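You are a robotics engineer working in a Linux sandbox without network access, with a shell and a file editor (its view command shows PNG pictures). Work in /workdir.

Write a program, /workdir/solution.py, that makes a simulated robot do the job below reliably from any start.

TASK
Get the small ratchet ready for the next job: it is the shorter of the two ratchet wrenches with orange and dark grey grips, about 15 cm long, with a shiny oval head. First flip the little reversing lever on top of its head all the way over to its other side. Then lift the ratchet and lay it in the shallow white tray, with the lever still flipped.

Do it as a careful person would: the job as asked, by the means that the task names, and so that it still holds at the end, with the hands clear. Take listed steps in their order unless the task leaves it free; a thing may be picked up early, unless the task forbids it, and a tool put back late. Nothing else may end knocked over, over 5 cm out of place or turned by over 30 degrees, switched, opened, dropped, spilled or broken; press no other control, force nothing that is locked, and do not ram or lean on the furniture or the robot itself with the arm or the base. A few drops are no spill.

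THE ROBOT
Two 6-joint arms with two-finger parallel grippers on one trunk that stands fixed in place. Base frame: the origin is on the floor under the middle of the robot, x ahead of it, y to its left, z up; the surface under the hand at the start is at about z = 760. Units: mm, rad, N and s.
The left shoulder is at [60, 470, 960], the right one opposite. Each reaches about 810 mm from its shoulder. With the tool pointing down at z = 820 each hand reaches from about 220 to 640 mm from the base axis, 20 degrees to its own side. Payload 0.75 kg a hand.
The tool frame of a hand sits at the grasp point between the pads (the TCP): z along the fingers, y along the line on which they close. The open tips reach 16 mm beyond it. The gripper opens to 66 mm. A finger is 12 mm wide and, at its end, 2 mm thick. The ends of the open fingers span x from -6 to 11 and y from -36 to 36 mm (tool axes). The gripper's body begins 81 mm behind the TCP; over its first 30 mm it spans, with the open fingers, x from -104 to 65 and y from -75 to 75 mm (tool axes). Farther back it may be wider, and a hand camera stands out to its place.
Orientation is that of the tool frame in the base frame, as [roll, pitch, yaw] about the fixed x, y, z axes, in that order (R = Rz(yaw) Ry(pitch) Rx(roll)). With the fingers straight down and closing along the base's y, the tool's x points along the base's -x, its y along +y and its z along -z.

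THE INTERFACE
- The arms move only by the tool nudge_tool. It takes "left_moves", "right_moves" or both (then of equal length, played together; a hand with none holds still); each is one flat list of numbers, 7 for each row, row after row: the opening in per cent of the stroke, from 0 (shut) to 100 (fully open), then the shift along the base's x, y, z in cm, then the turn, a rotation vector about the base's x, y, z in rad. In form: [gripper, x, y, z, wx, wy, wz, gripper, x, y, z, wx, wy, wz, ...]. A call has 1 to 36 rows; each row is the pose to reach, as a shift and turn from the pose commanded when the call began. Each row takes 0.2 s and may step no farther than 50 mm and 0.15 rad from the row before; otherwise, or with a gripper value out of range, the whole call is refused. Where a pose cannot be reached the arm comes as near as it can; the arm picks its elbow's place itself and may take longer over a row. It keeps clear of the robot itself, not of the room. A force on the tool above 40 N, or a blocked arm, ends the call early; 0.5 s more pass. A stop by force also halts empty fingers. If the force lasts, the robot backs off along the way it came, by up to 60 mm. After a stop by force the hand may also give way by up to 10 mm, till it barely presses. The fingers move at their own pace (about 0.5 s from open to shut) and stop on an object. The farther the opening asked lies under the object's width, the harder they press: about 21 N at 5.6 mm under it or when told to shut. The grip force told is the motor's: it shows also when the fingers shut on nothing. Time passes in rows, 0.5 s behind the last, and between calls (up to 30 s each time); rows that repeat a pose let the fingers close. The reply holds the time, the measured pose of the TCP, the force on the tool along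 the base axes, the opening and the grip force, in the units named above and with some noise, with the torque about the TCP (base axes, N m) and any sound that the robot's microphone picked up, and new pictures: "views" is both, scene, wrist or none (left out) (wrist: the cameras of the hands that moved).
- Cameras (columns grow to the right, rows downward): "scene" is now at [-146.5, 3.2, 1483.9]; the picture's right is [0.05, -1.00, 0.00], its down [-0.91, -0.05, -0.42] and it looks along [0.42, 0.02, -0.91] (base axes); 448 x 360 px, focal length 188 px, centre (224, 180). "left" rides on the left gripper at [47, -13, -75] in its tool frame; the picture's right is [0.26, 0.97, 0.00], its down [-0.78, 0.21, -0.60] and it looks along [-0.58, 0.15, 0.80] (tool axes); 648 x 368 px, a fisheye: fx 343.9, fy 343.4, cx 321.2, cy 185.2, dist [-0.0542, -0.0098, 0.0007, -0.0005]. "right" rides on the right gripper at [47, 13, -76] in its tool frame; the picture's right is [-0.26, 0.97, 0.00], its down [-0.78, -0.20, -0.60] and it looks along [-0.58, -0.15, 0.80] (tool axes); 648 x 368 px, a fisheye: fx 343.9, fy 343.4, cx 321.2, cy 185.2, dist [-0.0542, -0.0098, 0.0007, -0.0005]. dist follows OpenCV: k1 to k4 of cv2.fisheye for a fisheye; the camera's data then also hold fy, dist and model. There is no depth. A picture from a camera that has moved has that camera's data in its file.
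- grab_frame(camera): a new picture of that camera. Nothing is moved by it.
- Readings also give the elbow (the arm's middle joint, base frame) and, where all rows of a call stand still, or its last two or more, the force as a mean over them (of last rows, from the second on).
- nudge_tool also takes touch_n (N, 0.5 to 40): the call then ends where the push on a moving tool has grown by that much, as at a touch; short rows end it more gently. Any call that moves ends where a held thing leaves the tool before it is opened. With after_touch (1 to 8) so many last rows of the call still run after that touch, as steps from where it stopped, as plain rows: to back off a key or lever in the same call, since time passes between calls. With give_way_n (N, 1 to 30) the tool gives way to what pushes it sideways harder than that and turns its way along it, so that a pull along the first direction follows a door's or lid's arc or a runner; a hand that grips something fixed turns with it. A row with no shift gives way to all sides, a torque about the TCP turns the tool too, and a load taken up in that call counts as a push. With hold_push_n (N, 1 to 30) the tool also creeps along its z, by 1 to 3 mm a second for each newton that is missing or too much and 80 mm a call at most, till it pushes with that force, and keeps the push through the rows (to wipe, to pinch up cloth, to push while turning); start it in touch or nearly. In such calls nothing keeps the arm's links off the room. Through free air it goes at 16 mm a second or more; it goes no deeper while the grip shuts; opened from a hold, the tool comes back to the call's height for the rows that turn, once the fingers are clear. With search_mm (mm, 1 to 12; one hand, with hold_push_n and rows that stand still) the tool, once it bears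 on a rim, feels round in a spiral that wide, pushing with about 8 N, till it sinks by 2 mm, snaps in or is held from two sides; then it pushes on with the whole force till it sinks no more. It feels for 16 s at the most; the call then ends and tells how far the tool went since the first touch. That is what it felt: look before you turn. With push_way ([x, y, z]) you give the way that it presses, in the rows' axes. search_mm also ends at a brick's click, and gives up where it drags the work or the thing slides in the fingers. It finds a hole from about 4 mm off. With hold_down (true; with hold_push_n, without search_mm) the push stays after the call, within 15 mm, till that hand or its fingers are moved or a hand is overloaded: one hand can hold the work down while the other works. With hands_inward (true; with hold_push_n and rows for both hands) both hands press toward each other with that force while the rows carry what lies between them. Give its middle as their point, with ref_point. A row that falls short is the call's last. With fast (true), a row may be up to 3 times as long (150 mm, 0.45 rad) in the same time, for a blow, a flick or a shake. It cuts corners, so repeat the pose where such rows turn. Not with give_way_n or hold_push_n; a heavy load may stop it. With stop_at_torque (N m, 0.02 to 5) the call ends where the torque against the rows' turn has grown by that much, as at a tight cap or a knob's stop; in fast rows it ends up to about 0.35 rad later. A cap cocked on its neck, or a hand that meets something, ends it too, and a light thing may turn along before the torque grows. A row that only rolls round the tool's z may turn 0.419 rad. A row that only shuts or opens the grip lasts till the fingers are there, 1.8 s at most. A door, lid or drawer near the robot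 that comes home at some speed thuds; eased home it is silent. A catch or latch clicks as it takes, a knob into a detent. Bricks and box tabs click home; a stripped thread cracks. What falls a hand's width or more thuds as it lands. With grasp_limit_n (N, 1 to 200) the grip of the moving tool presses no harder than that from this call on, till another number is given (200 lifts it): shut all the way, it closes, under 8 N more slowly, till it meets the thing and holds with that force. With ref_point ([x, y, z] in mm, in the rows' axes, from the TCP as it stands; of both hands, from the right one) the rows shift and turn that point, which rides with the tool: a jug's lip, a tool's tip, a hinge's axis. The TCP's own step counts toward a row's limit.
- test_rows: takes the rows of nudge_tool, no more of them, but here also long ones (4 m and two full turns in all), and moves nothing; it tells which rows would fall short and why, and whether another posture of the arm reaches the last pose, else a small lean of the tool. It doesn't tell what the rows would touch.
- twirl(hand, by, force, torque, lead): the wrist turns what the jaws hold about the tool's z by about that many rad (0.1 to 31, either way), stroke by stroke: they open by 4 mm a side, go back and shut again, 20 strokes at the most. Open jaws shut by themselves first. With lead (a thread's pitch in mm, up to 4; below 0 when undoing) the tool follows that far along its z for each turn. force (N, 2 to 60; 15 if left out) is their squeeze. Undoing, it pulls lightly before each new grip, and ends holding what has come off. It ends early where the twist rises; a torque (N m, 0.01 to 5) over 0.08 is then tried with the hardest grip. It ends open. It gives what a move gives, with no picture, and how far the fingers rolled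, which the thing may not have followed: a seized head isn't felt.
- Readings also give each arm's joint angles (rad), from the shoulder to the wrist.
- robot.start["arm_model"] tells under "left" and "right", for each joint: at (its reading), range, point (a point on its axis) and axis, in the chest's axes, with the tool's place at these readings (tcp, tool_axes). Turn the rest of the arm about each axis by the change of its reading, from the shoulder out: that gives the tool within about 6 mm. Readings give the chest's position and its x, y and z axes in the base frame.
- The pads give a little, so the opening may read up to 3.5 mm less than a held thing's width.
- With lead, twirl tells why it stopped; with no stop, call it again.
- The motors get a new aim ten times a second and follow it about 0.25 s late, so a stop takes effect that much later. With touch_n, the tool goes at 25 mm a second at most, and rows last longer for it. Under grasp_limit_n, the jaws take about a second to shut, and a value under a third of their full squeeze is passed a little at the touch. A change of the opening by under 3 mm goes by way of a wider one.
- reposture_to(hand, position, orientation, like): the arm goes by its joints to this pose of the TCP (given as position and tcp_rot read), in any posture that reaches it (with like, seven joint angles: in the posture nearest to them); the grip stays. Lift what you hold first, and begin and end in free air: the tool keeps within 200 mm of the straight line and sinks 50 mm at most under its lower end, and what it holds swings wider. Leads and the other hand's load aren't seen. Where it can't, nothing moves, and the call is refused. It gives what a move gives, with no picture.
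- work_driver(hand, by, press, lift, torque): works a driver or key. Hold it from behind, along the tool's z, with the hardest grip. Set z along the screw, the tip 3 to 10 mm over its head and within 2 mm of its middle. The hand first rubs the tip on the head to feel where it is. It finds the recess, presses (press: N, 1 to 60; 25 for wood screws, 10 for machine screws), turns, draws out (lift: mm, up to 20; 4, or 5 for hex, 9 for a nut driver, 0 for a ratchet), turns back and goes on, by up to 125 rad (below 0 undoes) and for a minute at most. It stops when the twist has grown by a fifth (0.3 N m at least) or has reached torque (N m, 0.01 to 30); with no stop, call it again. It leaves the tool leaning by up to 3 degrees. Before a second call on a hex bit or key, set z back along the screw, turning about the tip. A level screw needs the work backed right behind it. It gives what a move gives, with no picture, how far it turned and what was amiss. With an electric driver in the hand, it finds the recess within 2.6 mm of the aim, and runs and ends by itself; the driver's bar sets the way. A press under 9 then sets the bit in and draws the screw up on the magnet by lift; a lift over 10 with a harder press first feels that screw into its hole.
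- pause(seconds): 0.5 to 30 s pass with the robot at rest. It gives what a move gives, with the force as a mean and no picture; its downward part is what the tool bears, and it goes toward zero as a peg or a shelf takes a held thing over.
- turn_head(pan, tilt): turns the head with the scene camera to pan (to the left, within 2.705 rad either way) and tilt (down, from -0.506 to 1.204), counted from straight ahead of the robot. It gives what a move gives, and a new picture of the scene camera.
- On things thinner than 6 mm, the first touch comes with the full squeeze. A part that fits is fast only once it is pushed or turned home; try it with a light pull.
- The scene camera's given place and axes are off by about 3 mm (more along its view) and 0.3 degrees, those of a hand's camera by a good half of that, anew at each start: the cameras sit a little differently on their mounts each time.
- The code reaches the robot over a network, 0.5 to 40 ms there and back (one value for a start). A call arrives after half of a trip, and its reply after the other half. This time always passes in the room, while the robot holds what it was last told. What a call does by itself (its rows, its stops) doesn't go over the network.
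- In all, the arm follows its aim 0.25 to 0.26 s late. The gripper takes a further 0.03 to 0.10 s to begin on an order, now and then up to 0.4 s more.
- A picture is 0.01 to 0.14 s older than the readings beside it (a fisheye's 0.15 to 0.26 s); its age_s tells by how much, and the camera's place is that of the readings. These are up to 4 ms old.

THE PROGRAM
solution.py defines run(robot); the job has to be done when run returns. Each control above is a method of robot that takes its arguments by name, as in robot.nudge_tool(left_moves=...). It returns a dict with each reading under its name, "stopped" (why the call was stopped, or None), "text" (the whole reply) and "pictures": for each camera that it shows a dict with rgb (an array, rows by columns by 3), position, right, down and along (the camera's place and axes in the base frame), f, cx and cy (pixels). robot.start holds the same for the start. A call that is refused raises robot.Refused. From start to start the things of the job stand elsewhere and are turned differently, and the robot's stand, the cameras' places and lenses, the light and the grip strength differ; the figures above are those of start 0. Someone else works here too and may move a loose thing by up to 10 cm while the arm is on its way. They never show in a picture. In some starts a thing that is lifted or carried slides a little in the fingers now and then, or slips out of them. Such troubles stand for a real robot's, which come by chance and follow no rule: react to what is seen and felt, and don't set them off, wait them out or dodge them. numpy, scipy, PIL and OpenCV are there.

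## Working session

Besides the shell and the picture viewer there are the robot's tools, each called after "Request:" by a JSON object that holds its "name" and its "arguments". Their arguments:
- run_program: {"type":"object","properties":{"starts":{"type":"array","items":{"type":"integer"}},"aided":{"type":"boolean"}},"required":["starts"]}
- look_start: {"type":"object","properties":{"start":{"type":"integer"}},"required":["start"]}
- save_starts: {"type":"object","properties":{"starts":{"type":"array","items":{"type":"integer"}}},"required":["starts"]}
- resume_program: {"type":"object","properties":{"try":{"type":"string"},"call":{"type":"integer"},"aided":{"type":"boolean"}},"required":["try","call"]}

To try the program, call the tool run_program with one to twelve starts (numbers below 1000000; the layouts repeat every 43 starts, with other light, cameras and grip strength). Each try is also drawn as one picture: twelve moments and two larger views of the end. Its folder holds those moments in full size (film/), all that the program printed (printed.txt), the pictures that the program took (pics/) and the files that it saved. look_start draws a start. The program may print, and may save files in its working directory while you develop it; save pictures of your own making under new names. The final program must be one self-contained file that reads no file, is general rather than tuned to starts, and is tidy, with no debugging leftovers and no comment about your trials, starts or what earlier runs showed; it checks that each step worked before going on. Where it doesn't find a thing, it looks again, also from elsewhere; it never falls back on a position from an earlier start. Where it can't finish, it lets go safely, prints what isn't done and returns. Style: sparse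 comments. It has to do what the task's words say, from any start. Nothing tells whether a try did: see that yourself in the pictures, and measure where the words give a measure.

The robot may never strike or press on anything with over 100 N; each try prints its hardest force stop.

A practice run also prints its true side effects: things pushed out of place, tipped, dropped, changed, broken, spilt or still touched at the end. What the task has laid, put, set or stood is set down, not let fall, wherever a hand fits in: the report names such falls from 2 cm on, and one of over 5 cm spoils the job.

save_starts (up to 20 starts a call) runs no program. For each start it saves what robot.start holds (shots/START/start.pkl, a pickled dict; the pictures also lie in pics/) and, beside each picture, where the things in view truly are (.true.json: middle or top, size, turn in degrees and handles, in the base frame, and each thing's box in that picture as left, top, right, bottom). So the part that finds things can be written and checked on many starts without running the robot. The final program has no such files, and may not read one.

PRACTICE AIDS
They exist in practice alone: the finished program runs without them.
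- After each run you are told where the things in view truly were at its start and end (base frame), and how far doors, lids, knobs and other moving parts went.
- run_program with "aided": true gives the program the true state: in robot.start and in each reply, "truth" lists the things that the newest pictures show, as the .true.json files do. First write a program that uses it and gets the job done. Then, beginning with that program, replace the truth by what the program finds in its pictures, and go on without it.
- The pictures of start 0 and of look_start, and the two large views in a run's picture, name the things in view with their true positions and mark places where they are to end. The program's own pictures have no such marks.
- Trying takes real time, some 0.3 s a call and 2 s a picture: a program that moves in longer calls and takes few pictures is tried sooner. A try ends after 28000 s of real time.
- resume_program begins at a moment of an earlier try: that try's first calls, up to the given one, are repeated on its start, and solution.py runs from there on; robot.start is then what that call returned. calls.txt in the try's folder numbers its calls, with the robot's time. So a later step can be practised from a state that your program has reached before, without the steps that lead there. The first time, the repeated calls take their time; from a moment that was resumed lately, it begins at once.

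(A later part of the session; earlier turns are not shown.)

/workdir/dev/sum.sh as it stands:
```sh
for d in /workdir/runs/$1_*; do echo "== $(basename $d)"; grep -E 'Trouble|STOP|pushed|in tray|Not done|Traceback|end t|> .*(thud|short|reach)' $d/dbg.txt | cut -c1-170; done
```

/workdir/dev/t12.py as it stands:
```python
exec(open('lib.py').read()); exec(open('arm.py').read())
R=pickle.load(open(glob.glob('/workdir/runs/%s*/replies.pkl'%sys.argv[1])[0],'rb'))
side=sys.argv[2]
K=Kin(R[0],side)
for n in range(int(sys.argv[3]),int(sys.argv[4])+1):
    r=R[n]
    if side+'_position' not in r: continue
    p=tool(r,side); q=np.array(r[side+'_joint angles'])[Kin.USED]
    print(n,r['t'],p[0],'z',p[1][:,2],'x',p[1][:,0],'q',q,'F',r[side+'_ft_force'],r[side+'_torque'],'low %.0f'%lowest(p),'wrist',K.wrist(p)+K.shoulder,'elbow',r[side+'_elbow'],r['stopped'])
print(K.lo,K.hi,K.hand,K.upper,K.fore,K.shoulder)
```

Request:
{"name": "run_program", "arguments": {"starts": [48,49,50,51,52,53,54,55,56,57,58,59], "aided": true}}

```text
start 48: the program ran to its end; ended at 138 s after 98 calls; force stops 0; side effects: none; picture: runs/023_start48/film.png
truly, at the start (base frame, mm): small ratchet middle [440.0, 123.0, 771.0], turned 58.0 degrees; spares tray top [400.0, -150.0, 763.0], turned 49.0 degrees; star bit socket middle [399.0, 78.0, 791.0], turned 58.0 degrees; spares tray middle [400.0, -150.0, 771.0], turned 49.0 degrees; long spline bit middle [618.0, 179.0, 774.0], turned -102.0 degrees; long spline bit middle [633.0, 175.0, 774.0], turned -102.0 degrees; long hex bit middle [648.0, 173.0, 774.0], turned -102.0 degrees; long hex bit middle [664.0, 169.0, 774.0], turned -102.0 degrees; bit case catch middle [656.0, -5.0, 785.0], turned to -0.0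 degrees (shut 0.0, open 25.0); spinner handle middle [635.0, 356.0, 772.0], turned 100.0 degrees; bit case lid middle [682.0, 52.0, 772.0], turned to 180.0 degrees (shut 0.0, open 180.0); long star bit middle [701.0, 161.0, 774.0], turned -102.0 degrees; bit case middle [706.0, 166.0, 770.0], turned -102.0 degrees; big ratchet middle [713.0, 256.0, 778.0], turned 177.0 degrees; long star bit middle [718.0, 158.0, 774.0], turned -102.0 degrees
truly, at the end (base frame, mm): small ratchet reverse lever middle [411.0, -102.0, 769.0], turned to 25.0 degrees (shut -25.0, open 25.0); small ratchet middle [385.0, -137.0, 775.0], turned -131.0 degrees; spares tray top [404.0, -153.0, 763.0], turned 49.0 degrees; spares tray middle [404.0, -153.0, 771.0], turned 49.0 degrees; star bit socket middle [435.0, -102.0, 794.0], turned -131.0 degrees; loose bolt middle [581.0, -362.0, 768.0], turned -21.0 degrees; small ratchet release button middle [421.0, -90.0, 770.0], slid to -0.0 (shut 0.0, open 3.0); loose bolt middle [587.0, -337.0, 768.0], turned 68.0 degrees; bolt tray middle [610.0, -380.0, 770.0], turned -88.0 degrees; spinner handle middle [635.0, 356.0, 772.0], turned 100.0 degrees; reducer cover middle [646.0, 421.0, 766.0], turned -90.0 degrees; long spline bit middle [618.0, 179.0, 774.0], turned -102.0 degrees; long spline bit middle [633.0, 175.0, 774.0], turned -102.0 degrees; long hex bit middle [648.0, 173.0, 774.0], turned -102.0 degrees; reducer body middle [647.0, 512.0, 783.0], turned -90.0 degrees
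truly, parts that move: bit case catch turns from 0 (shut) to 25 (open) degrees: -0 at the start, -0 to -0 on the way, -0 at the end; bit case lid turns from 0 (shut) to 180 (open) degrees: 180 at the start, 180 to 180 on the way, 180 at the end; small ratchet drive turns from 0 (shut) to 360 (open) degrees: 0 at the start, 0 to 0 on the way, -0 at the end; small ratchet reverse lever turns from -25 (shut) to 25 (open) degrees: -25 at the start, -25 to 25 on the way, 25 at the end; small ratchet release button slides from 0 (shut) to 3 (open) mm: -0 at the start, -0 to -0 on the way, -0 at the end; vent valve turns from 0 (shut) to 90 (open) degrees: 0 at the start, 0 to 0 on the way, 0 at the end
[98] end t 138.1 calls 98 pictures 26

start 49: the program ran to its end; ended at 104 s after 75 calls; force stops 1, the hardest at 40 N; side effects: none; picture: runs/023_start49/film.png
truly, at the start (base frame, mm): small ratchet middle [277.0, 83.0, 771.0], turned -170.0 degrees; spares tray top [438.0, -192.0, 763.0], turned 46.0 degrees; star bit socket middle [337.0, 83.0, 791.0], turned -170.0 degrees; spares tray middle [438.0, -192.0, 771.0], turned 46.0 degrees; long spline bit middle [568.0, 78.0, 774.0], turned -102.0 degrees; spinner handle middle [585.0, 256.0, 772.0], turned 100.0 degrees; long spline bit middle [583.0, 75.0, 774.0], turned -102.0 degrees; long hex bit middle [598.0, 73.0, 774.0], turned -102.0 degrees; long hex bit middle [614.0, 69.0, 774.0], turned -102.0 degrees; bit case catch middle [606.0, -105.0, 785.0], turned to -0.0 degrees (shut 0.0, open 25.0); big ratchet middle [663.0, 156.0, 778.0], turned 177.0 degrees; worn sealing ring middle [592.0, 322.0, 769.0], turned -90.0 degrees; reducer cover middle [596.0, 321.0, 766.0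], turned -90.0 degrees; long star bit middle [651.0, 61.0, 774.0], turned -102.0 degrees; bit case middle [657.0, 66.0, 770.0], turned -102.0 degrees; long star bit middle [668.0, 58.0, 774.0], turned -102.0 degrees
truly, at the end (base frame, mm): small ratchet reverse lever middle [463.0, -144.0, 770.0], turned to 25.0 degrees (shut -25.0, open 25.0); small ratchet middle [433.0, -176.0, 775.0], turned -141.0 degrees; spares tray top [439.0, -195.0, 763.0], turned 46.0 degrees; spares tray middle [439.0, -195.0, 771.0], turned 46.0 degrees; star bit socket middle [488.0, -151.0, 793.0], turned -141.0 degrees; loose bolt middle [537.0, -437.0, 768.0], turned 68.0 degrees; small ratchet release button middle [475.0, -134.0, 772.0], slid to -0.0 (shut 0.0, open 3.0); loose bolt middle [530.0, -463.0, 768.0], turned -21.0 degrees; spinner handle middle [585.0, 256.0, 772.0], turned 100.0 degrees; worn sealing ring middle [592.0, 322.0, 769.0], turned -90.0 degrees; reducer cover middle [596.0, 321.0, 766.0], turned -90.0 degrees; loose bolt middle [586.0, -438.0, 768.0], turned -86.0 degrees; bolt tray middle [560.0, -480.0, 770.0], turned -88.0 degrees; loose bolt middle [556.0, -501.0, 768.0], turned 111.0 degrees; reducer body middle [597.0, 412.0, 783.0], turned -90.0 degrees; loose bolt middle [533.0, -529.0, 768.0], turned -33.0 degrees
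truly, parts that move: bit case catch turns from 0 (shut) to 25 (open) degrees: -0 at the start, -0 to -0 on the way, -0 at the end; bit case lid turns from 0 (shut) to 180 (open) degrees: 180 at the start, 180 to 180 on the way, 180 at the end; small ratchet drive turns from 0 (shut) to 360 (open) degrees: 0 at the start, 0 to 0 on the way, -0 at the end; test pump slides from 0 (shut) to 55 (open) mm: -0 at the start, -0 to -0 on the way, -0 at the end; vent valve turns from 0 (shut) to 90 (open) degrees: 0 at the start, 0 to 0 on the way, 0 at the end; pressure screw turns from 0 (shut) to 720 (open) degrees: 0 at the start, 0 to 0 on the way, 0 at the end; small ratchet reverse lever turns from -25 (shut) to 25 (open) degrees: -25 at the start, -25 to 25 on the way, 25 at the end; small ratchet release button slides from 0 (shut) to 3 (open) mm: -0 at the start, -0 to -0 on the way, -0 at the end
[26] Trouble: the right hand was stopped
[75] end t 104.1 calls 75 pictures 23

start 50: the program ran to its end; ended at 137 s after 101 calls; force stops 0; side effects: none; picture: runs/023_start50/film.png
truly, at the start (base frame, mm): small ratchet middle [315.0, 61.0, 771.0], turned 93.0 degrees; spares tray top [318.0, -170.0, 763.0], turned -41.0 degrees; spares tray middle [318.0, -170.0, 771.0], turned -41.0 degrees; star bit socket middle [308.0, 1.0, 791.0], turned 93.0 degrees; small ratchet drive middle [314.0, 1.0, 779.0], turned to 0.0 degrees (shut 0.0, open 360.0); long spline bit middle [568.0, 128.0, 774.0], turned -102.0 degrees; long spline bit middle [583.0, 125.0, 774.0], turned -102.0 degrees; long hex bit middle [598.0, 123.0, 774.0], turned -102.0 degrees; long hex bit middle [614.0, 119.0, 774.0], turned -102.0 degrees; bolt tray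 middle [560.0, -430.0, 770.0], turned -88.0 degrees; spinner handle middle [585.0, 306.0, 772.0], turned 100.0 degrees; bit case lid middle [632.0, 2.0, 772.0], turned to 180.0 degrees (shut 0.0, open 180.0); loose bolt middle [556.0, -451.0, 768.0], turned 111.0 degrees; long star bit middle [651.0, 111.0, 774.0], turned -102.0 degrees; bit case middle [657.0, 116.0, 770.0], turned -102.0 degrees; big ratchet middle [663.0, 206.0, 778.0], turned 177.0 degrees
truly, at the end (base frame, mm): small ratchet reverse lever middle [359.0, -175.0, 770.0], turned to 25.0 degrees (shut -25.0, open 25.0); small ratchet middle [324.0, -149.0, 775.0], turned 136.0 degrees; spares tray top [315.0, -172.0, 763.0], turned -41.0 degrees; star bit socket middle [355.0, -202.0, 793.0], turned 136.0 degrees; small ratchet release button middle [370.0, -187.0, 772.0], slid to -0.0 (shut 0.0, open 3.0); spares tray middle [315.0, -172.0, 771.0], turned -41.0 degrees; loose bolt middle [537.0, -387.0, 768.0], turned 68.0 degrees; loose bolt middle [530.0, -413.0, 768.0], turned -21.0 degrees; spinner handle middle [585.0, 306.0, 772.0], turned 100.0 degrees; loose bolt middle [562.0, -423.0, 768.0], turned 13.0 degrees; loose bolt middle [556.0, -451.0, 768.0], turned 111.0 degrees; loose bolt middle [533.0, -479.0, 768.0], turned -33.0 degrees; bolt tray middle [560.0, -430.0, 770.0], turned -88.0 degrees; loose bolt middle [586.0, -388.0, 768.0], turned -86.0 degrees; reducer cover middle [596.0, 371.0, 766.0], turned -90.0 degrees; loose bolt middle [584.0, -481.0, 768.0], turned 115.0 degrees
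truly, parts that move: small ratchet drive turns from 0 (shut) to 360 (open) degrees: 0 at the start, 0 to 0 on the way, -0 at the end; bit case lid turns from 0 (shut) to 180 (open) degrees: 180 at the start, 180 to 180 on the way, 180 at the end; pressure screw turns from 0 (shut) to 720 (open) degrees: 0 at the start, 0 to 0 on the way, 0 at the end; test pump slides from 0 (shut) to 55 (open) mm: -0 at the start, -0 to -0 on the way, -0 at the end; bit case catch turns from 0 (shut) to 25 (open) degrees: -0 at the start, -0 to -0 on the way, -0 at the end; small ratchet reverse lever turns from -25 (shut) to 25 (open) degrees: -25 at the start, -25 to 25 on the way, 25 at the end; small ratchet release button slides from 0 (shut) to 3 (open) mm: -0 at the start, -0 to -0 on the way, -0 at the end
[101] end t 137.1 calls 101 pictures 26

start 51: the program ran to its end; ended at 101 s after 77 calls; force stops 0; side effects: none; picture: runs/023_start51/film.png
truly, at the start (base frame, mm): small ratchet middle [266.0, -28.0, 771.0], turned -101.0 degrees; spares tray top [386.0, -213.0, 763.0], turned -72.0 degrees; star bit socket middle [288.0, 28.0, 791.0], turned -101.0 degrees; small ratchet drive middle [281.0, 29.0, 779.0], turned to 0.0 degrees (shut 0.0, open 360.0); spares tray middle [386.0, -213.0, 771.0], turned -72.0 degrees; loose bolt middle [530.0, -363.0, 768.0], turned -21.0 degrees; loose bolt middle [537.0, -337.0, 768.0], turned 68.0 degrees; loose bolt middle [562.0, -373.0, 768.0], turned 13.0 degrees; loose bolt middle [533.0, -429.0, 768.0], turned -33.0 degrees; loose bolt middle [556.0, -401.0, 768.0], turned 111.0 degrees; bolt tray middle [560.0, -380.0, 770.0], turned -88.0 degrees; long spline bit middle [568.0, 178.0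, 774.0], turned -102.0 degrees; loose bolt middle [586.0, -338.0, 768.0], turned -86.0 degrees; bit case catch middle [606.0, -5.0, 785.0], turned to -0.0 degrees (shut 0.0, open 25.0); long spline bit middle [583.0, 175.0, 774.0], turned -102.0 degrees; loose bolt middle [584.0, -391.0, 768.0], turned -37.0 degrees
truly, at the end (base frame, mm): small ratchet reverse lever middle [365.0, -170.0, 769.0], turned to 25.0 degrees (shut -25.0, open 25.0); small ratchet middle [384.0, -209.0, 775.0], turned -71.0 degrees; spares tray top [392.0, -211.0, 763.0], turned -72.0 degrees; spares tray middle [392.0, -211.0, 771.0], turned -72.0 degrees; star bit socket middle [377.0, -149.0, 794.0], turned -71.0 degrees; small ratchet drive middle [370.0, -152.0, 783.0], turned to 0.0 degrees (shut 0.0, open 360.0); small ratchet release button middle [360.0, -155.0, 770.0], slid to -0.0 (shut 0.0, open 3.0); loose bolt middle [530.0, -363.0, 768.0], turned -21.0 degrees; loose bolt middle [537.0, -337.0, 768.0], turned 68.0 degrees; loose bolt middle [533.0, -429.0, 768.0], turned -33.0 degrees; loose bolt middle [556.0, -401.0, 768.0], turned 111.0 degrees; loose bolt middle [562.0, -373.0, 768.0], turned 13.0 degrees; bolt tray middle [560.0, -380.0, 770.0], turned -88.0 degrees; spinner handle middle [585.0, 356.0, 772.0], turned 100.0 degrees; loose bolt middle [586.0, -338.0, 768.0], turned -86.0 degrees; reducer cover middle [596.0, 421.0, 766.0], turned -90.0 degrees
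truly, parts that move: small ratchet drive turns from 0 (shut) to 360 (open) degrees: 0 at the start, 0 to 0 on the way, 0 at the end; bit case catch turns from 0 (shut) to 25 (open) degrees: -0 at the start, -0 to -0 on the way, -0 at the end; bit case lid turns from 0 (shut) to 180 (open) degrees: 180 at the start, 180 to 180 on the way, 180 at the end; small ratchet reverse lever turns from -25 (shut) to 25 (open) degrees: -25 at the start, -25 to 25 on the way, 25 at the end; small ratchet release button slides from 0 (shut) to 3 (open) mm: -0 at the start, -0 to -0 on the way, -0 at the end; test pump slides from 0 (shut) to 55 (open) mm: -0 at the start, -0 to -0 on the way, -0 at the end
[77] end t 100.5 calls 77 pictures 22

start 52: the program ran to its end; ended at 145 s after 115 calls; force stops 0; side effects: none; picture: runs/023_start52/film.png
truly, at the start (base frame, mm): small ratchet middle [307.0, 120.0, 771.0], turned -177.0 degrees; spares tray top [450.0, -175.0, 763.0], turned -72.0 degrees; star bit socket middle [367.0, 112.0, 791.0], turned -177.0 degrees; small ratchet drive middle [366.0, 118.0, 779.0], turned to 0.0 degrees (shut 0.0, open 360.0); spares tray middle [450.0, -175.0, 771.0], turned -72.0 degrees; long spline bit middle [618.0, 179.0, 774.0], turned -102.0 degrees; long spline bit middle [633.0, 175.0, 774.0], turned -102.0 degrees; long hex bit middle [648.0, 173.0, 774.0], turned -102.0 degrees; long hex bit middle [664.0, 169.0, 774.0], turned -102.0 degrees; spinner handle middle [635.0, 356.0, 772.0], turned 100.0 degrees; long star bit middle [701.0, 161.0, 774.0], turned -102.0 degrees; bit case catch middle [656.0, -5.0, 785.0], turned to -0.0 degrees (shut 0.0, open 25.0); bit case lid middle [682.0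, 52.0, 772.0], turned to 180.0 degrees (shut 0.0, open 180.0); big ratchet middle [713.0, 256.0, 778.0], turned 177.0 degrees; bit case middle [706.0, 166.0, 770.0], turned -102.0 degrees; long star bit middle [718.0, 158.0, 774.0], turned -102.0 degrees
truly, at the end (base frame, mm): small ratchet reverse lever middle [440.0, -147.0, 769.0], turned to 24.3 degrees (shut -25.0, open 25.0); small ratchet middle [458.0, -187.0, 775.0], turned -72.0 degrees; spares tray top [450.0, -175.0, 763.0], turned -73.0 degrees; spares tray middle [450.0, -175.0, 771.0], turned -73.0 degrees; star bit socket middle [453.0, -127.0, 794.0], turned -72.0 degrees; small ratchet release button middle [436.0, -132.0, 770.0], slid to -0.0 (shut 0.0, open 3.0); loose bolt middle [581.0, -362.0, 768.0], turned -21.0 degrees; loose bolt middle [587.0, -337.0, 768.0], turned 68.0 degrees; loose bolt middle [583.0, -429.0, 768.0], turned -33.0 degrees; spinner handle middle [635.0, 356.0, 772.0], turned 100.0 degrees; bolt tray middle [610.0, -380.0, 770.0], turned -88.0 degrees; loose bolt middle [636.0, -338.0, 768.0], turned -86.0 degrees; reducer cover middle [646.0, 421.0, 766.0], turned -90.0 degrees; long spline bit middle [618.0, 179.0, 774.0], turned -102.0 degrees; long spline bit middle [633.0, 175.0, 774.0], turned -102.0 degrees; long hex bit middle [648.0, 173.0, 774.0], turned -102.0 degrees
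truly, parts that move: small ratchet drive turns from 0 (shut) to 360 (open) degrees: 0 at the start, 0 to 0 on the way, 0 at the end; bit case catch turns from 0 (shut) to 25 (open) degrees: -0 at the start, -0 to -0 on the way, -0 at the end; bit case lid turns from 0 (shut) to 180 (open) degrees: 180 at the start, 180 to 180 on the way, 180 at the end; small ratchet reverse lever turns from -25 (shut) to 25 (open) degrees: -25 at the start, -25 to 25 on the way, 24.3 at the end; small ratchet release button slides from 0 (shut) to 3 (open) mm: -0 at the start, -0 to -0 on the way, -0 at the end; test pump slides from 0 (shut) to 55 (open) mm: -0 at the start, -0 to -0 on the way, -0 at the end; filter plug turns from 0 (shut) to 720 (open) degrees: 0 at the start, 0 to 0 on the way, 0 at the end
[115] end t 145.3 calls 115 pictures 29

start 53: the program ran to its end; ended at 144 s after 102 calls; force stops 0; side effects: none; picture: runs/023_start53/film.png
truly, at the start (base frame, mm): small ratchet middle [474.0, 171.0, 771.0], turned 166.0 degrees; spares tray top [402.0, -179.0, 763.0], turned -102.0 degrees; spares tray middle [402.0, -179.0, 771.0], turned -102.0 degrees; star bit socket middle [529.0, 147.0, 791.0], turned 166.0 degrees; loose bolt middle [587.0, -337.0, 768.0], turned 68.0 degrees; bit case catch middle [656.0, -5.0, 785.0], turned to -0.0 degrees (shut 0.0, open 25.0); loose bolt middle [636.0, -338.0, 768.0], turned -86.0 degrees; bolt tray middle [610.0, -380.0, 770.0], turned -88.0 degrees; long spline bit middle [618.0, 179.0, 774.0], turned -102.0 degrees; long spline bit middle [633.0, 175.0, 774.0], turned -102.0 degrees; bit case lid middle [682.0, 52.0, 772.0], turned to 180.0 degrees (shut 0.0, open 180.0);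 long hex bit middle [648.0, 173.0, 774.0], turned -102.0 degrees; long hex bit middle [664.0, 169.0, 774.0], turned -102.0 degrees; spinner handle middle [635.0, 356.0, 772.0], turned 100.0 degrees; test pump middle [795.0, -320.0, 941.0], slid to -0.0 (shut 0.0, open 55.0); vent valve middle [794.0, -260.0, 810.0], turned to 0.0 degrees (shut 0.0, open 90.0)
truly, at the end (base frame, mm): small ratchet reverse lever middle [392.0, -133.0, 770.0], turned to 25.0 degrees (shut -25.0, open 25.0); small ratchet middle [389.0, -177.0, 775.0], turned -101.0 degrees; spares tray top [408.0, -178.0, 763.0], turned -102.0 degrees; spares tray middle [408.0, -178.0, 771.0], turned -102.0 degrees; star bit socket middle [416.0, -122.0, 793.0], turned -101.0 degrees; small ratchet release button middle [395.0, -117.0, 772.0], slid to -0.0 (shut 0.0, open 3.0); loose bolt middle [581.0, -362.0, 768.0], turned -21.0 degrees; loose bolt middle [587.0, -337.0, 768.0], turned 68.0 degrees; bolt tray middle [610.0, -380.0, 770.0], turned -88.0 degrees; spinner handle middle [635.0, 356.0, 772.0], turned 100.0 degrees; loose bolt middle [636.0, -338.0, 768.0], turned -86.0 degrees; reducer cover middle [646.0, 421.0, 766.0], turned -90.0 degrees; long spline bit middle [618.0, 179.0, 774.0], turned -102.0 degrees; long spline bit middle [633.0, 175.0, 774.0], turned -102.0 degrees; long hex bit middle [648.0, 173.0, 774.0], turned -102.0 degrees; reducer body middle [647.0, 512.0, 783.0], turned -90.0 degrees
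truly, parts that move: bit case catch turns from 0 (shut) to 25 (open) degrees: -0 at the start, -0 to -0 on the way, -0 at the end; bit case lid turns from 0 (shut) to 180 (open) degrees: 180 at the start, 180 to 180 on the way, 180 at the end; test pump slides from 0 (shut) to 55 (open) mm: -0 at the start, -0 to -0 on the way, -0 at the end; vent valve turns from 0 (shut) to 90 (open) degrees: 0 at the start, 0 to 0 on the way, 0 at the end; small ratchet drive turns from 0 (shut) to 360 (open) degrees: 0 at the start, 0 to 0 on the way, -0 at the end; small ratchet reverse lever turns from -25 (shut) to 25 (open) degrees: -25 at the start, -25 to 25 on the way, 25 at the end; small ratchet release button slides from 0 (shut) to 3 (open) mm: -0 at the start, -0 to -0 on the way, -0 at the end
[102] end t 143.9 calls 102 pictures 26

start 54: the program ran to its end; ended at 170 s after 129 calls; force stops 0; side effects: none; picture: runs/023_start54/film.png
truly, at the start (base frame, mm): small ratchet reverse lever middle [494.0, 146.0, 764.0], turned to -25.0 degrees (shut -25.0, open 25.0); small ratchet middle [450.0, 146.0, 771.0], turned 174.0 degrees; spares tray top [311.0, -17.0, 763.0], turned -109.0 degrees; spinner handle middle [585.0, 406.0, 772.0], turned 100.0 degrees; spares tray middle [311.0, -17.0, 771.0], turned -109.0 degrees; worn sealing ring middle [592.0, 472.0, 769.0], turned -90.0 degrees; long spline bit middle [568.0, 229.0, 774.0], turned -102.0 degrees; reducer cover middle [596.0, 471.0, 766.0], turned -90.0 degrees; long spline bit middle [583.0, 225.0, 774.0], turned -102.0 degrees; big ratchet middle [663.0, 306.0, 778.0], turned 177.0 degrees; long hex bit middle [598.0, 223.0, 774.0], turned -102.0 degrees; small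 socket middle [667.0, 419.0, 766.0], turned 100.0 degrees; star bit socket middle [508.0, 129.0, 791.0], turned 174.0 degrees; small ratchet drive middle [509.0, 135.0, 779.0], turned to 0.0 degrees (shut 0.0, open 360.0); reducer body middle [597.0, 562.0, 783.0], turned -90.0 degrees; long star bit middle [651.0, 211.0, 774.0], turned -102.0 degrees
truly, at the end (base frame, mm): small ratchet middle [318.0, -32.0, 775.0], turned 75.0 degrees; spares tray top [307.0, -15.0, 763.0], turned -110.0 degrees; loose bolt middle [531.0, -312.0, 768.0], turned -21.0 degrees; loose bolt middle [533.0, -379.0, 768.0], turned -33.0 degrees; loose bolt middle [537.0, -287.0, 768.0], turned 68.0 degrees; loose bolt middle [556.0, -351.0, 768.0], turned 111.0 degrees; star bit socket middle [287.0, -85.0, 793.0], turned 75.0 degrees; loose bolt middle [562.0, -323.0, 768.0], turned 13.0 degrees; small ratchet drive middle [296.0, -88.0, 783.0], turned to 0.0 degrees (shut 0.0, open 360.0); bolt tray middle [560.0, -330.0, 770.0], turned -88.0 degrees; spinner handle middle [585.0, 406.0, 772.0], turned 100.0 degrees; loose bolt middle [584.0, -381.0, 768.0], turned 115.0 degrees; loose bolt middle [586.0, -288.0, 768.0], turned -86.0 degrees; long spline bit middle [568.0, 229.0, 774.0], turned -102.0 degrees; long spline bit middle [583.0, 225.0, 774.0], turned -102.0 degrees; long hex bit middle [598.0, 223.0, 774.0], turned -102.0 degrees
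truly, parts that move: small ratchet reverse lever turns from -25 (shut) to 25 (open) degrees: -25 at the start, -25 to 25 on the way, 25 at the end; small ratchet drive turns from 0 (shut) to 360 (open) degrees: 0 at the start, 0 to 0 on the way, 0 at the end; bit case catch turns from 0 (shut) to 25 (open) degrees: -0 at the start, -0 to -0 on the way, -0 at the end; bit case lid turns from 0 (shut) to 180 (open) degrees: 180 at the start, 180 to 180 on the way, 180 at the end; test pump slides from 0 (shut) to 55 (open) mm: -0 at the start, -0 to -0 on the way, -0 at the end; small ratchet release button slides from 0 (shut) to 3 (open) mm: -0 at the start, -0 to -0 on the way, -0 at the end
[72] Trouble: the lever is not in sight
[129] end t 170.0 calls 129 pictures 35

start 55: the program ran to its end; ended at 105 s after 79 calls; force stops 1, the hardest at 40 N; side effects: none; picture: runs/023_start55/film.png
truly, at the start (base frame, mm): small ratchet middle [346.0, 12.0, 771.0], turned -91.0 degrees; spares tray top [337.0, -182.0, 763.0], turned 40.0 degrees; star bit socket middle [358.0, 71.0, 791.0], turned -91.0 degrees; small ratchet drive middle [352.0, 71.0, 779.0], turned to 0.0 degrees (shut 0.0, open 360.0); spares tray middle [337.0, -182.0, 771.0], turned 40.0 degrees; long spline bit middle [568.0, 79.0, 774.0], turned -102.0 degrees; spinner handle middle [585.0, 256.0, 772.0], turned 100.0 degrees; long spline bit middle [583.0, 75.0, 774.0], turned -102.0 degrees; long hex bit middle [598.0, 73.0, 774.0], turned -102.0 degrees; bit case catch middle [606.0, -105.0, 785.0], turned to -0.0 degrees (shut 0.0, open 25.0); long hex bit middle [614.0, 69.0, 774.0], turned -102.0 degrees; big ratchet middle [663.0, 156.0, 778.0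], turned 177.0 degrees; worn sealing ring middle [592.0, 322.0, 769.0], turned -90.0 degrees; reducer cover middle [596.0, 321.0, 766.0], turned -90.0 degrees; long star bit middle [651.0, 61.0, 774.0], turned -102.0 degrees; bit case middle [656.0, 66.0, 770.0], turned -102.0 degrees
truly, at the end (base frame, mm): small ratchet reverse lever middle [355.0, -137.0, 769.0], turned to 24.9 degrees (shut -25.0, open 25.0); small ratchet middle [324.0, -169.0, 775.0], turned -140.0 degrees; spares tray top [339.0, -189.0, 763.0], turned 40.0 degrees; spares tray middle [339.0, -189.0, 771.0], turned 40.0 degrees; star bit socket middle [378.0, -141.0, 794.0], turned -140.0 degrees; small ratchet drive middle [373.0, -135.0, 783.0], turned to -0.0 degrees (shut 0.0, open 360.0); small ratchet release button middle [367.0, -127.0, 770.0], slid to -0.0 (shut 0.0, open 3.0); loose bolt middle [537.0, -437.0, 768.0], turned 68.0 degrees; loose bolt middle [531.0, -462.0, 768.0], turned -21.0 degrees; spinner handle middle [585.0, 256.0, 772.0], turned 100.0 degrees; loose bolt middle [562.0, -473.0, 768.0], turned 13.0 degrees; loose bolt middle [586.0, -438.0, 768.0], turned -86.0 degrees; bolt tray middle [560.0, -480.0, 770.0], turned -88.0 degrees; loose bolt middle [556.0, -501.0, 768.0], turned 111.0 degrees; loose bolt middle [533.0, -529.0, 768.0], turned -33.0 degrees; reducer cover middle [596.0, 321.0, 766.0], turned -90.0 degrees
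truly, parts that move: small ratchet drive turns from 0 (shut) to 360 (open) degrees: 0 at the start, 0 to 0 on the way, -0 at the end; bit case catch turns from 0 (shut) to 25 (open) degrees: -0 at the start, -0 to -0 on the way, -0 at the end; bit case lid turns from 0 (shut) to 180 (open) degrees: 180 at the start, 180 to 180 on the way, 180 at the end; pressure screw turns from 0 (shut) to 720 (open) degrees: 0 at the start, 0 to 0 on the way, 0 at the end; test pump slides from 0 (shut) to 55 (open) mm: -0 at the start, -0 to -0 on the way, -0 at the end; vent valve turns from 0 (shut) to 90 (open) degrees: 0 at the start, 0 to 0 on the way, 0 at the end; small ratchet reverse lever turns from -25 (shut) to 25 (open) degrees: -25 at the start, -25 to 25 on the way, 24.9 at the end; small ratchet release button slides from 0 (shut) to 3 (open) mm: -0 at the start, -0 to -0 on the way, -0 at the end
[27] Trouble: the right hand was stopped
[79] end t 105.2 calls 79 pictures 23

start 56: the program ran to its end; ended at 129 s after 94 calls; force stops 0; side effects: none; picture: runs/023_start56/film.png
truly, at the start (base frame, mm): small ratchet middle [254.0, 95.0, 771.0], turned 96.0 degrees; spares tray top [338.0, -159.0, 763.0], turned -176.0 degrees; star bit socket middle [249.0, 35.0, 791.0], turned 96.0 degrees; small ratchet drive middle [255.0, 36.0, 779.0], turned to 0.0 degrees (shut 0.0, open 360.0); spares tray middle [338.0, -159.0, 771.0], turned -176.0 degrees; spinner handle middle [585.0, 206.0, 772.0], turned 100.0 degrees; long spline bit middle [568.0, 29.0, 774.0], turned -102.0 degrees; long spline bit middle [583.0, 25.0, 774.0], turned -102.0 degrees; long hex bit middle [598.0, 23.0, 774.0], turned -102.0 degrees; long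 hex bit middle [614.0, 19.0, 774.0], turned -102.0 degrees; bit case catch middle [606.0, -155.0, 785.0], turned to -0.0 degrees (shut 0.0, open 25.0); worn sealing ring middle [592.0, 272.0, 769.0], turned -90.0 degrees; reducer cover middle [596.0, 271.0, 766.0], turned -90.0 degrees; big ratchet middle [663.0, 106.0, 778.0], turned 177.0 degrees; long star bit middle [651.0, 11.0, 774.0], turned -102.0 degrees; bit case lid middle [632.0, -98.0, 772.0], turned to 180.0 degrees (shut 0.0, open 180.0)
truly, at the end (base frame, mm): small ratchet reverse lever middle [390.0, -136.0, 769.0], turned to 25.0 degrees (shut -25.0, open 25.0); small ratchet middle [346.0, -139.0, 775.0], turned 178.0 degrees; spares tray top [337.0, -162.0, 763.0], turned -176.0 degrees; star bit socket middle [405.0, -155.0, 794.0], turned 178.0 degrees; spares tray middle [337.0, -162.0, 771.0], turned -176.0 degrees; small ratchet release button middle [406.0, -137.0, 770.0], slid to -0.0 (shut 0.0, open 3.0); spinner handle middle [585.0, 206.0, 772.0], turned 100.0 degrees; reducer body middle [597.0, 362.0, 783.0], turned -90.0 degrees; loose bolt middle [537.0, -487.0, 768.0], turned 68.0 degrees; reducer cover middle [596.0, 271.0, 766.0], turned -90.0 degrees; loose bolt middle [531.0, -512.0, 768.0], turned -21.0 degrees; loose bolt middle [586.0, -488.0, 768.0], turned -86.0 degrees; loose bolt middle [562.0, -523.0, 768.0], turned 13.0 degrees; bolt tray middle [560.0, -530.0, 770.0], turned -88.0 degrees; sheet of squared paper middle [652.0, 316.0, 760.0], its own corners [[549.0, 481.0, 760.0], [549.0, 151.0, 760.0], [755.0, 151.0, 760.0], [755.0, 481.0, 760.0]], 100% lying open; loose bolt middle [584.0, -541.0, 768.0], turned -37.0 degrees
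truly, parts that move: small ratchet drive turns from 0 (shut) to 360 (open) degrees: 0 at the start, 0 to 0 on the way, -0 at the end; bit case catch turns from 0 (shut) to 25 (open) degrees: -0 at the start, -0 to -0 on the way, -0 at the end; bit case lid turns from 0 (shut) to 180 (open) degrees: 180 at the start, 180 to 180 on the way, 180 at the end; test pump slides from 0 (shut) to 55 (open) mm: -0 at the start, -0 to -0 on the way, -0 at the end; small ratchet reverse lever turns from -25 (shut) to 25 (open) degrees: -25 at the start, -25 to 25 on the way, 25 at the end; small ratchet release button slides from 0 (shut) to 3 (open) mm: -0 at the start, -0 to -0 on the way, -0 at the end
[94] end t 129.1 calls 94 pictures 26

start 57: the program ran to its end; ended at 148 s after 113 calls; force stops 0; side effects: none; picture: runs/023_start57/film.png
truly, at the start (base frame, mm): small ratchet middle [393.0, 33.0, 771.0], turned 147.0 degrees; spares tray top [444.0, -135.0, 763.0], turned -88.0 degrees; star bit socket middle [436.0, -8.0, 791.0], turned 147.0 degrees; spares tray middle [444.0, -135.0, 771.0], turned -88.0 degrees; long spline bit middle [568.0, 128.0, 774.0], turned -102.0 degrees; long spline bit middle [583.0, 125.0, 774.0], turned -102.0 degrees; long hex bit middle [598.0, 123.0, 774.0], turned -102.0 degrees; loose bolt middle [537.0, -387.0, 768.0], turned 68.0 degrees; long hex bit middle [614.0, 119.0, 774.0], turned -102.0 degrees; loose bolt middle [530.0, -413.0, 768.0], turned -21.0 degrees; spinner handle middle [585.0, 306.0, 772.0], turned 100.0 degrees; loose bolt middle [586.0, -388.0, 768.0], turned -86.0 degrees; loose bolt middle [562.0, -423.0, 768.0], turned 13.0 degrees; bolt tray middle [560.0, -430.0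, 770.0], turned -88.0 degrees; long star bit middle [651.0, 111.0, 774.0], turned -102.0 degrees; bit case lid middle [632.0, 2.0, 772.0], turned to 180.0 degrees (shut 0.0, open 180.0)
truly, at the end (base frame, mm): small ratchet reverse lever middle [421.0, -98.0, 769.0], turned to 25.0 degrees (shut -25.0, open 25.0); small ratchet middle [423.0, -141.0, 775.0], turned -93.0 degrees; spares tray top [448.0, -134.0, 763.0], turned -88.0 degrees; loose bolt middle [537.0, -387.0, 768.0], turned 68.0 degrees; loose bolt middle [530.0, -413.0, 768.0], turned -21.0 degrees; spares tray middle [448.0, -134.0, 771.0], turned -88.0 degrees; spinner handle middle [585.0, 306.0, 772.0], turned 100.0 degrees; loose bolt middle [562.0, -423.0, 768.0], turned 13.0 degrees; star bit socket middle [440.0, -83.0, 794.0], turned -93.0 degrees; loose bolt middle [556.0, -451.0, 768.0], turned 111.0 degrees; loose bolt middle [533.0, -479.0, 768.0], turned -33.0 degrees; bolt tray middle [560.0, -430.0, 770.0], turned -88.0 degrees; loose bolt middle [586.0, -388.0, 768.0], turned -86.0 degrees; small ratchet release button middle [422.0, -82.0, 770.0], slid to -0.0 (shut 0.0, open 3.0); loose bolt middle [584.0, -441.0, 768.0], turned -37.0 degrees; reducer cover middle [596.0, 371.0, 766.0], turned -90.0 degrees
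truly, parts that move: bit case lid turns from 0 (shut) to 180 (open) degrees: 180 at the start, 180 to 180 on the way, 180 at the end; small ratchet drive turns from 0 (shut) to 360 (open) degrees: 0 at the start, 0 to 0 on the way, -0 at the end; bit case catch turns from 0 (shut) to 25 (open) degrees: -0 at the start, -0 to -0 on the way, -0 at the end; small ratchet reverse lever turns from -25 (shut) to 25 (open) degrees: -25 at the start, -25 to 25 on the way, 25 at the end; small ratchet release button slides from 0 (shut) to 3 (open) mm: -0 at the start, -0 to -0 on the way, -0 at the end; test pump slides from 0 (shut) to 55 (open) mm: -0 at the start, -0 to -0 on the way, -0 at the end
[113] end t 147.5 calls 113 pictures 29

start 58: the program ran to its end; ended at 113 s after 92 calls; force stops 0; side effects: none; picture: runs/023_start58/film.png
truly, at the start (base frame, mm): small ratchet middle [408.0, 120.0, 771.0], turned 24.0 degrees; spares tray top [412.0, -55.0, 763.0], turned -139.0 degrees; star bit socket middle [349.0, 105.0, 791.0], turned 24.0 degrees; small ratchet drive middle [352.0, 100.0, 779.0], turned to 0.0 degrees (shut 0.0, open 360.0); spares tray middle [412.0, -55.0, 771.0], turned -139.0 degrees; long spline bit middle [568.0, 178.0, 774.0], turned -102.0 degrees; long spline bit middle [583.0, 175.0, 774.0], turned -102.0 degrees; long hex bit middle [598.0, 173.0, 774.0], turned -102.0 degrees; long hex bit middle [614.0, 169.0, 774.0], turned -102.0 degrees; spinner handle middle [585.0, 356.0, 772.0], turned 100.0 degrees; long star bit middle [651.0, 161.0, 774.0], turned -102.0 degrees; big ratchet middle [663.0, 256.0, 778.0], turned 177.0 degrees; bit case catch middle [606.0, -5.0, 785.0], turned to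 -0.0 degrees (shut 0.0, open 25.0); bit case middle [657.0, 166.0, 770.0], turned -102.0 degrees; bit case lid middle [632.0, 52.0, 772.0], turned to 180.0 degrees (shut 0.0, open 180.0); long star bit middle [668.0, 158.0, 774.0], turned -102.0 degrees
truly, at the end (base frame, mm): small ratchet middle [419.0, -58.0, 775.0], turned 44.0 degrees; spares tray top [411.0, -54.0, 763.0], turned -139.0 degrees; loose bolt middle [530.0, -363.0, 768.0], turned -21.0 degrees; loose bolt middle [537.0, -337.0, 768.0], turned 68.0 degrees; star bit socket middle [367.0, -89.0, 794.0], turned 44.0 degrees; spinner handle middle [585.0, 356.0, 772.0], turned 100.0 degrees; small ratchet drive middle [373.0, -95.0, 783.0], turned to -0.0 degrees (shut 0.0, open 360.0); loose bolt middle [533.0, -429.0, 768.0], turned -33.0 degrees; loose bolt middle [556.0, -401.0, 768.0], turned 111.0 degrees; loose bolt middle [562.0, -373.0, 768.0], turned 13.0 degrees; bolt tray middle [560.0, -380.0, 770.0], turned -88.0 degrees; loose bolt middle [586.0, -338.0, 768.0], turned -86.0 degrees; loose bolt middle [584.0, -391.0, 768.0], turned -37.0 degrees; loose bolt middle [584.0, -431.0, 768.0], turned 115.0 degrees; reducer cover middle [596.0, 421.0, 766.0], turned -90.0 degrees; long spline bit middle [568.0, 178.0, 774.0], turned -102.0 degrees
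truly, parts that move: small ratchet drive turns from 0 (shut) to 360 (open) degrees: 0 at the start, 0 to 0 on the way, -0 at the end; bit case catch turns from 0 (shut) to 25 (open) degrees: -0 at the start, -0 to -0 on the way, -0 at the end; bit case lid turns from 0 (shut) to 180 (open) degrees: 180 at the start, 180 to 180 on the way, 180 at the end; test pump slides from 0 (shut) to 55 (open) mm: -0 at the start, -0 to -0 on the way, -0 at the end; small ratchet reverse lever turns from -25 (shut) to 25 (open) degrees: -25 at the start, -25 to 25 on the way, 24.8 at the end; small ratchet release button slides from 0 (shut) to 3 (open) mm: -0 at the start, -0 to -0 on the way, -0 at the end
[92] end t 113.2 calls 92 pictures 25

start 59: the program ran to its end; ended at 150 s after 112 calls; force stops 0; side effects: none; picture: runs/023_start59/film.png
truly, at the start (base frame, mm): small ratchet middle [346.0, 118.0, 771.0], turned 68.0 degrees; spares tray top [455.0, -133.0, 763.0], turned 108.0 degrees; spares tray middle [455.0, -133.0, 771.0], turned 108.0 degrees; star bit socket middle [314.0, 67.0, 791.0], turned 68.0 degrees; small ratchet drive middle [320.0, 65.0, 779.0], turned to 0.0 degrees (shut 0.0, open 360.0); bit case catch middle [606.0, -55.0, 785.0], turned to -0.0 degrees (shut 0.0, open 25.0); long spline bit middle [568.0, 129.0, 774.0], turned -102.0 degrees; spinner handle middle [585.0, 306.0, 772.0], turned 100.0 degrees; long spline bit middle [583.0, 125.0, 774.0], turned -102.0 degrees; long hex bit middle [598.0, 123.0, 774.0], turned -102.0 degrees; bit case lid middle [632.0, 2.0, 772.0], turned to 180.0 degrees (shut 0.0, open 180.0); long hex bit middle [614.0, 119.0, 774.0], turned -102.0 degrees; big ratchet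 middle [663.0, 206.0, 778.0], turned 177.0 degrees; worn sealing ring middle [592.0, 372.0, 769.0], turned -90.0 degrees; reducer cover middle [596.0, 371.0, 766.0], turned -90.0 degrees; long star bit middle [651.0, 111.0, 774.0], turned -102.0 degrees
truly, at the end (base frame, mm): small ratchet reverse lever middle [442.0, -102.0, 770.0], turned to 25.0 degrees (shut -25.0, open 25.0); small ratchet middle [459.0, -142.0, 775.0], turned -74.0 degrees; spares tray top [460.0, -131.0, 763.0], turned 108.0 degrees; loose bolt middle [537.0, -387.0, 768.0], turned 68.0 degrees; loose bolt middle [531.0, -412.0, 768.0], turned -21.0 degrees; spinner handle middle [585.0, 306.0, 772.0], turned 100.0 degrees; loose bolt middle [562.0, -423.0, 768.0], turned 13.0 degrees; spares tray middle [460.0, -131.0, 771.0], turned 108.0 degrees; loose bolt middle [533.0, -479.0, 768.0], turned -33.0 degrees; loose bolt middle [556.0, -451.0, 768.0], turned 111.0 degrees; bolt tray middle [560.0, -430.0, 770.0], turned -88.0 degrees; loose bolt middle [586.0, -388.0, 768.0], turned -86.0 degrees; star bit socket middle [458.0, -81.0, 793.0], turned -74.0 degrees; small ratchet drive middle [449.0, -84.0, 783.0], turned to -0.0 degrees (shut 0.0, open 360.0); small ratchet release button middle [438.0, -87.0, 772.0], slid to -0.0 (shut 0.0, open 3.0); loose bolt middle [584.0, -441.0, 768.0], turned -37.0 degrees
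truly, parts that move: small ratchet drive turns from 0 (shut) to 360 (open) degrees: 0 at the start, 0 to 0 on the way, -0 at the end; bit case catch turns from 0 (shut) to 25 (open) degrees: -0 at the start, -0 to -0 on the way, -0 at the end; bit case lid turns from 0 (shut) to 180 (open) degrees: 180 at the start, 180 to 180 on the way, 180 at the end; test pump slides from 0 (shut) to 55 (open) mm: -0 at the start, -0 to -0 on the way, -0 at the end; small ratchet reverse lever turns from -25 (shut) to 25 (open) degrees: -25 at the start, -25 to 25 on the way, 25 at the end; small ratchet release button slides from 0 (shut) to 3 (open) mm: -0 at the start, -0 to -0 on the way, -0 at the end
[112] end t 150.0 calls 112 pictures 27
```

```bash
cd /workdir/dev; sh sum.sh 023; python3 t12.py 023_start49 right 22 27; python3 t12.py 023_start55 right 23 28; sed -n '/^\[6[0-9]\]/p;/^\[5[0-9]\]/p;/^\[7[0-9]\]/p;/^\[8[0-9]\]/p' ../runs/023_start54/dbg.txt | cut -c1-180
```

```text
== 023_start48
[78] pushed ['click'] False out 0.3 over -0.9 angle 22
[97] in tray False [ 72.5  26.7  -3.3 -71.3  22.5  -9.5] roll -39
[98] end t 138.1 calls 98 pictures 26
== 023_start49
[26]    STOP stopped in row 9 (right hand): the force on the tool passed its limit at 40 N (the readings are from after the stop); the commanded pose is now the measured 
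[26] Trouble: the right hand was stopped
[55] pushed ['click'] False out 0.1 over -1.5 angle 20
[74] in tray False [ 80.6  12.6  -2.4 -62.8  23.6  -8.1] roll -38
[75] end t 104.1 calls 75 pictures 23
== 023_start50
[80] pushed ['click'] False out -1.0 over -0.8 angle 20
[100] in tray False [-62.4 -21.9  -4.5  81.4 -25.8 -10.4] roll -40
[101] end t 137.1 calls 101 pictures 26
== 023_start51
[56] pushed ['click'] False out -0.2 over -0.7 angle 15
[76] in tray False [ 75.1   8.   -6.2 -68.9   3.3  -6.8] roll -39
[77] end t 100.5 calls 77 pictures 22
== 023_start52
[92] pushed ['click'] False out -1.3 over -0.7 angle 22
[110]    > right hand out of reach, approached as far as the arm can: row 3 (row 3: joint 2 at its end (1 is at the shoulder); short by 8.0 mm and 0.0 rad)
[114] in tray False [ 56.8  -4.8  -8.2 -87.1  -9.1 -12.6] roll -35
[115] end t 145.3 calls 115 pictures 29
== 023_start53
[83] pushed ['click'] False out -0.3 over -1.0 angle 20
[101] in tray False [ 70.6  22.9  -1.5 -72.2  11.3 -15.7] roll -41
[102] end t 143.9 calls 102 pictures 26
== 023_start54
[72] Trouble: the lever is not in sight
[107] pushed [] True out -0.4 over 0.2 angle 20
[128] in tray False [-82.7 -23.9 -11.5  60.5  -9.3  -9. ] roll -48
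[129] end t 170.0 calls 129 pictures 35
== 023_start55
[27]    STOP stopped in row 3 (right hand): the force on the tool passed its limit at 40 N (the readings are from after the stop); the commanded pose is now the measured 
[27] Trouble: the right hand was stopped
[59] pushed ['click'] False out -0.5 over -1.1 angle 15
[78] in tray False [ 75.5  25.6  -6.9 -68.4  22.4  -8. ] roll -39
[79] end t 105.2 calls 79 pictures 23
== 023_start56
[75] pushed ['click'] False out -1.2 over -1.1 angle 22
[93] in tray False [ 82.5  16.1  -2.2 -60.8  28.4  -9.2] roll -31
[94] end t 129.1 calls 94 pictures 26
== 023_start57
[93] pushed ['click'] False out -1.7 over -0.5 angle 22
[112] in tray False [ 65.4  18.4  -4.7 -78.1  28.2 -11.1] roll -35
[113] end t 147.5 calls 113 pictures 29
== 023_start58
[70] pushed ['click'] False out -0.8 over -1.4 angle 20
[91] in tray False [-63.8 -15.   -9.7  79.7  -2.7  -8.5] roll -31
[92] end t 113.2 calls 92 pictures 25
== 023_start59
[86] pushed ['click'] False out -0.7 over -0.0 angle 18
[107]    > right hand out of reach, approached as far as the arm can: row 4 (row 4: joint 2 at its end (1 is at the shoulder); short by 13.0 mm and 0.0 rad)
[111] in tray False [ 61.    2.8  -3.4 -82.4   1.1 -16.9] roll -40
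[112] end t 150.0 calls 112 pictures 27
[52] plate 0.95 angle -20 corner [ 7.6 -8.2 -1.2] tilt [18.5 -0.8] w 36.0 lever -25.0 at [308.1 -14.4 927.6]
[57] plate 0.96 angle -20 corner [ 5.8 -9.5 -0.2] tilt [17.6 -0.7] w 36.0 lever -25.0 at [308.2 -14.4 928. ]
[60] plate 0.93 angle 8 corner [ 6.  -0.3 -0.3] tilt [18.2  5.2] w 8.3 lever 7.8 at [304.5 -15.4 927.3]
[61]    > heard: click
[64] plate 0.93 angle 18 corner [ 6.2  1.  -0.4] tilt [17.2  5.4] w 8.8 lever 25.0 at [303.7 -15.6 927.8]
[69] plate 0.92 angle 18 corner [ 6.   1.2 -0.8] tilt [16.8  7. ] w 8.8 lever 25.0 at [301.4 -16.6 928.8]
[72] plate 0.64 angle 22 corner [ 3.4 -0.3 22.2] tilt [20.6  2.8] w 35.5 lever 25.0 at [305.4 -14.7 929.8]
[72] Trouble: the lever is not in sight
[78] tray match 1.79
[78] tray [312.8 -20.1 782. ] yaw 72.9 true []
[78] stage ease 0.52
[82] held 1.00 left shank in tool [-0.8  0.2  7.8] X [57.2  1.4  2.7] roll -97 at [341.3  -1.  912.1] true [336.0, -2.0, 903.0] lever 25.0
[85] plate 0.95 angle 25 corner [-32.5 -41.9  69.1] tilt [22.7  3. ] w 35.5 lever 25.0 at [280.8 -22.6 904.1]
[87] plate 0.90 angle 20 corner [-25.7 -17.4  43.2] tilt [19.5  1.3] w 35.5 lever 25.0 at [279.3 -21.7 904.6]
[89] plate 0.97 angle 22 corner [ -7.  -17.7  23.7] tilt [19.4  0.5] w 35.5 lever 25.0 at [280.4 -21.1 904.5]Traceback (most recent call last):
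  File "/workdir/dev/t12.py", line 9, in <module>
    print(n,r['t'],p[0],'z',p[1][:,2],'x',p[1][:,0],'q',q,'F',r[side+'_ft_force'],r[side+'_torque'],'low %.0f'%lowest(p),'wrist',K.wrist(p)+K.shoulder,'elbow',r[side+'_elbow'],r['stopped'])
                                                                                                               ^^^^^^
NameError: name 'lowest' is not defined
Traceback (most recent call last):
  File "/workdir/dev/t12.py", line 9, in <module>
    print(n,r['t'],p[0],'z',p[1][:,2],'x',p[1][:,0],'q',q,'F',r[side+'_ft_force'],r[side+'_torque'],'low %.0f'%lowest(p),'wrist',K.wrist(p)+K.shoulder,'elbow',r[side+'_elbow'],r['stopped'])
                                                                                                               ^^^^^^
NameError: name 'lowest' is not defined
```

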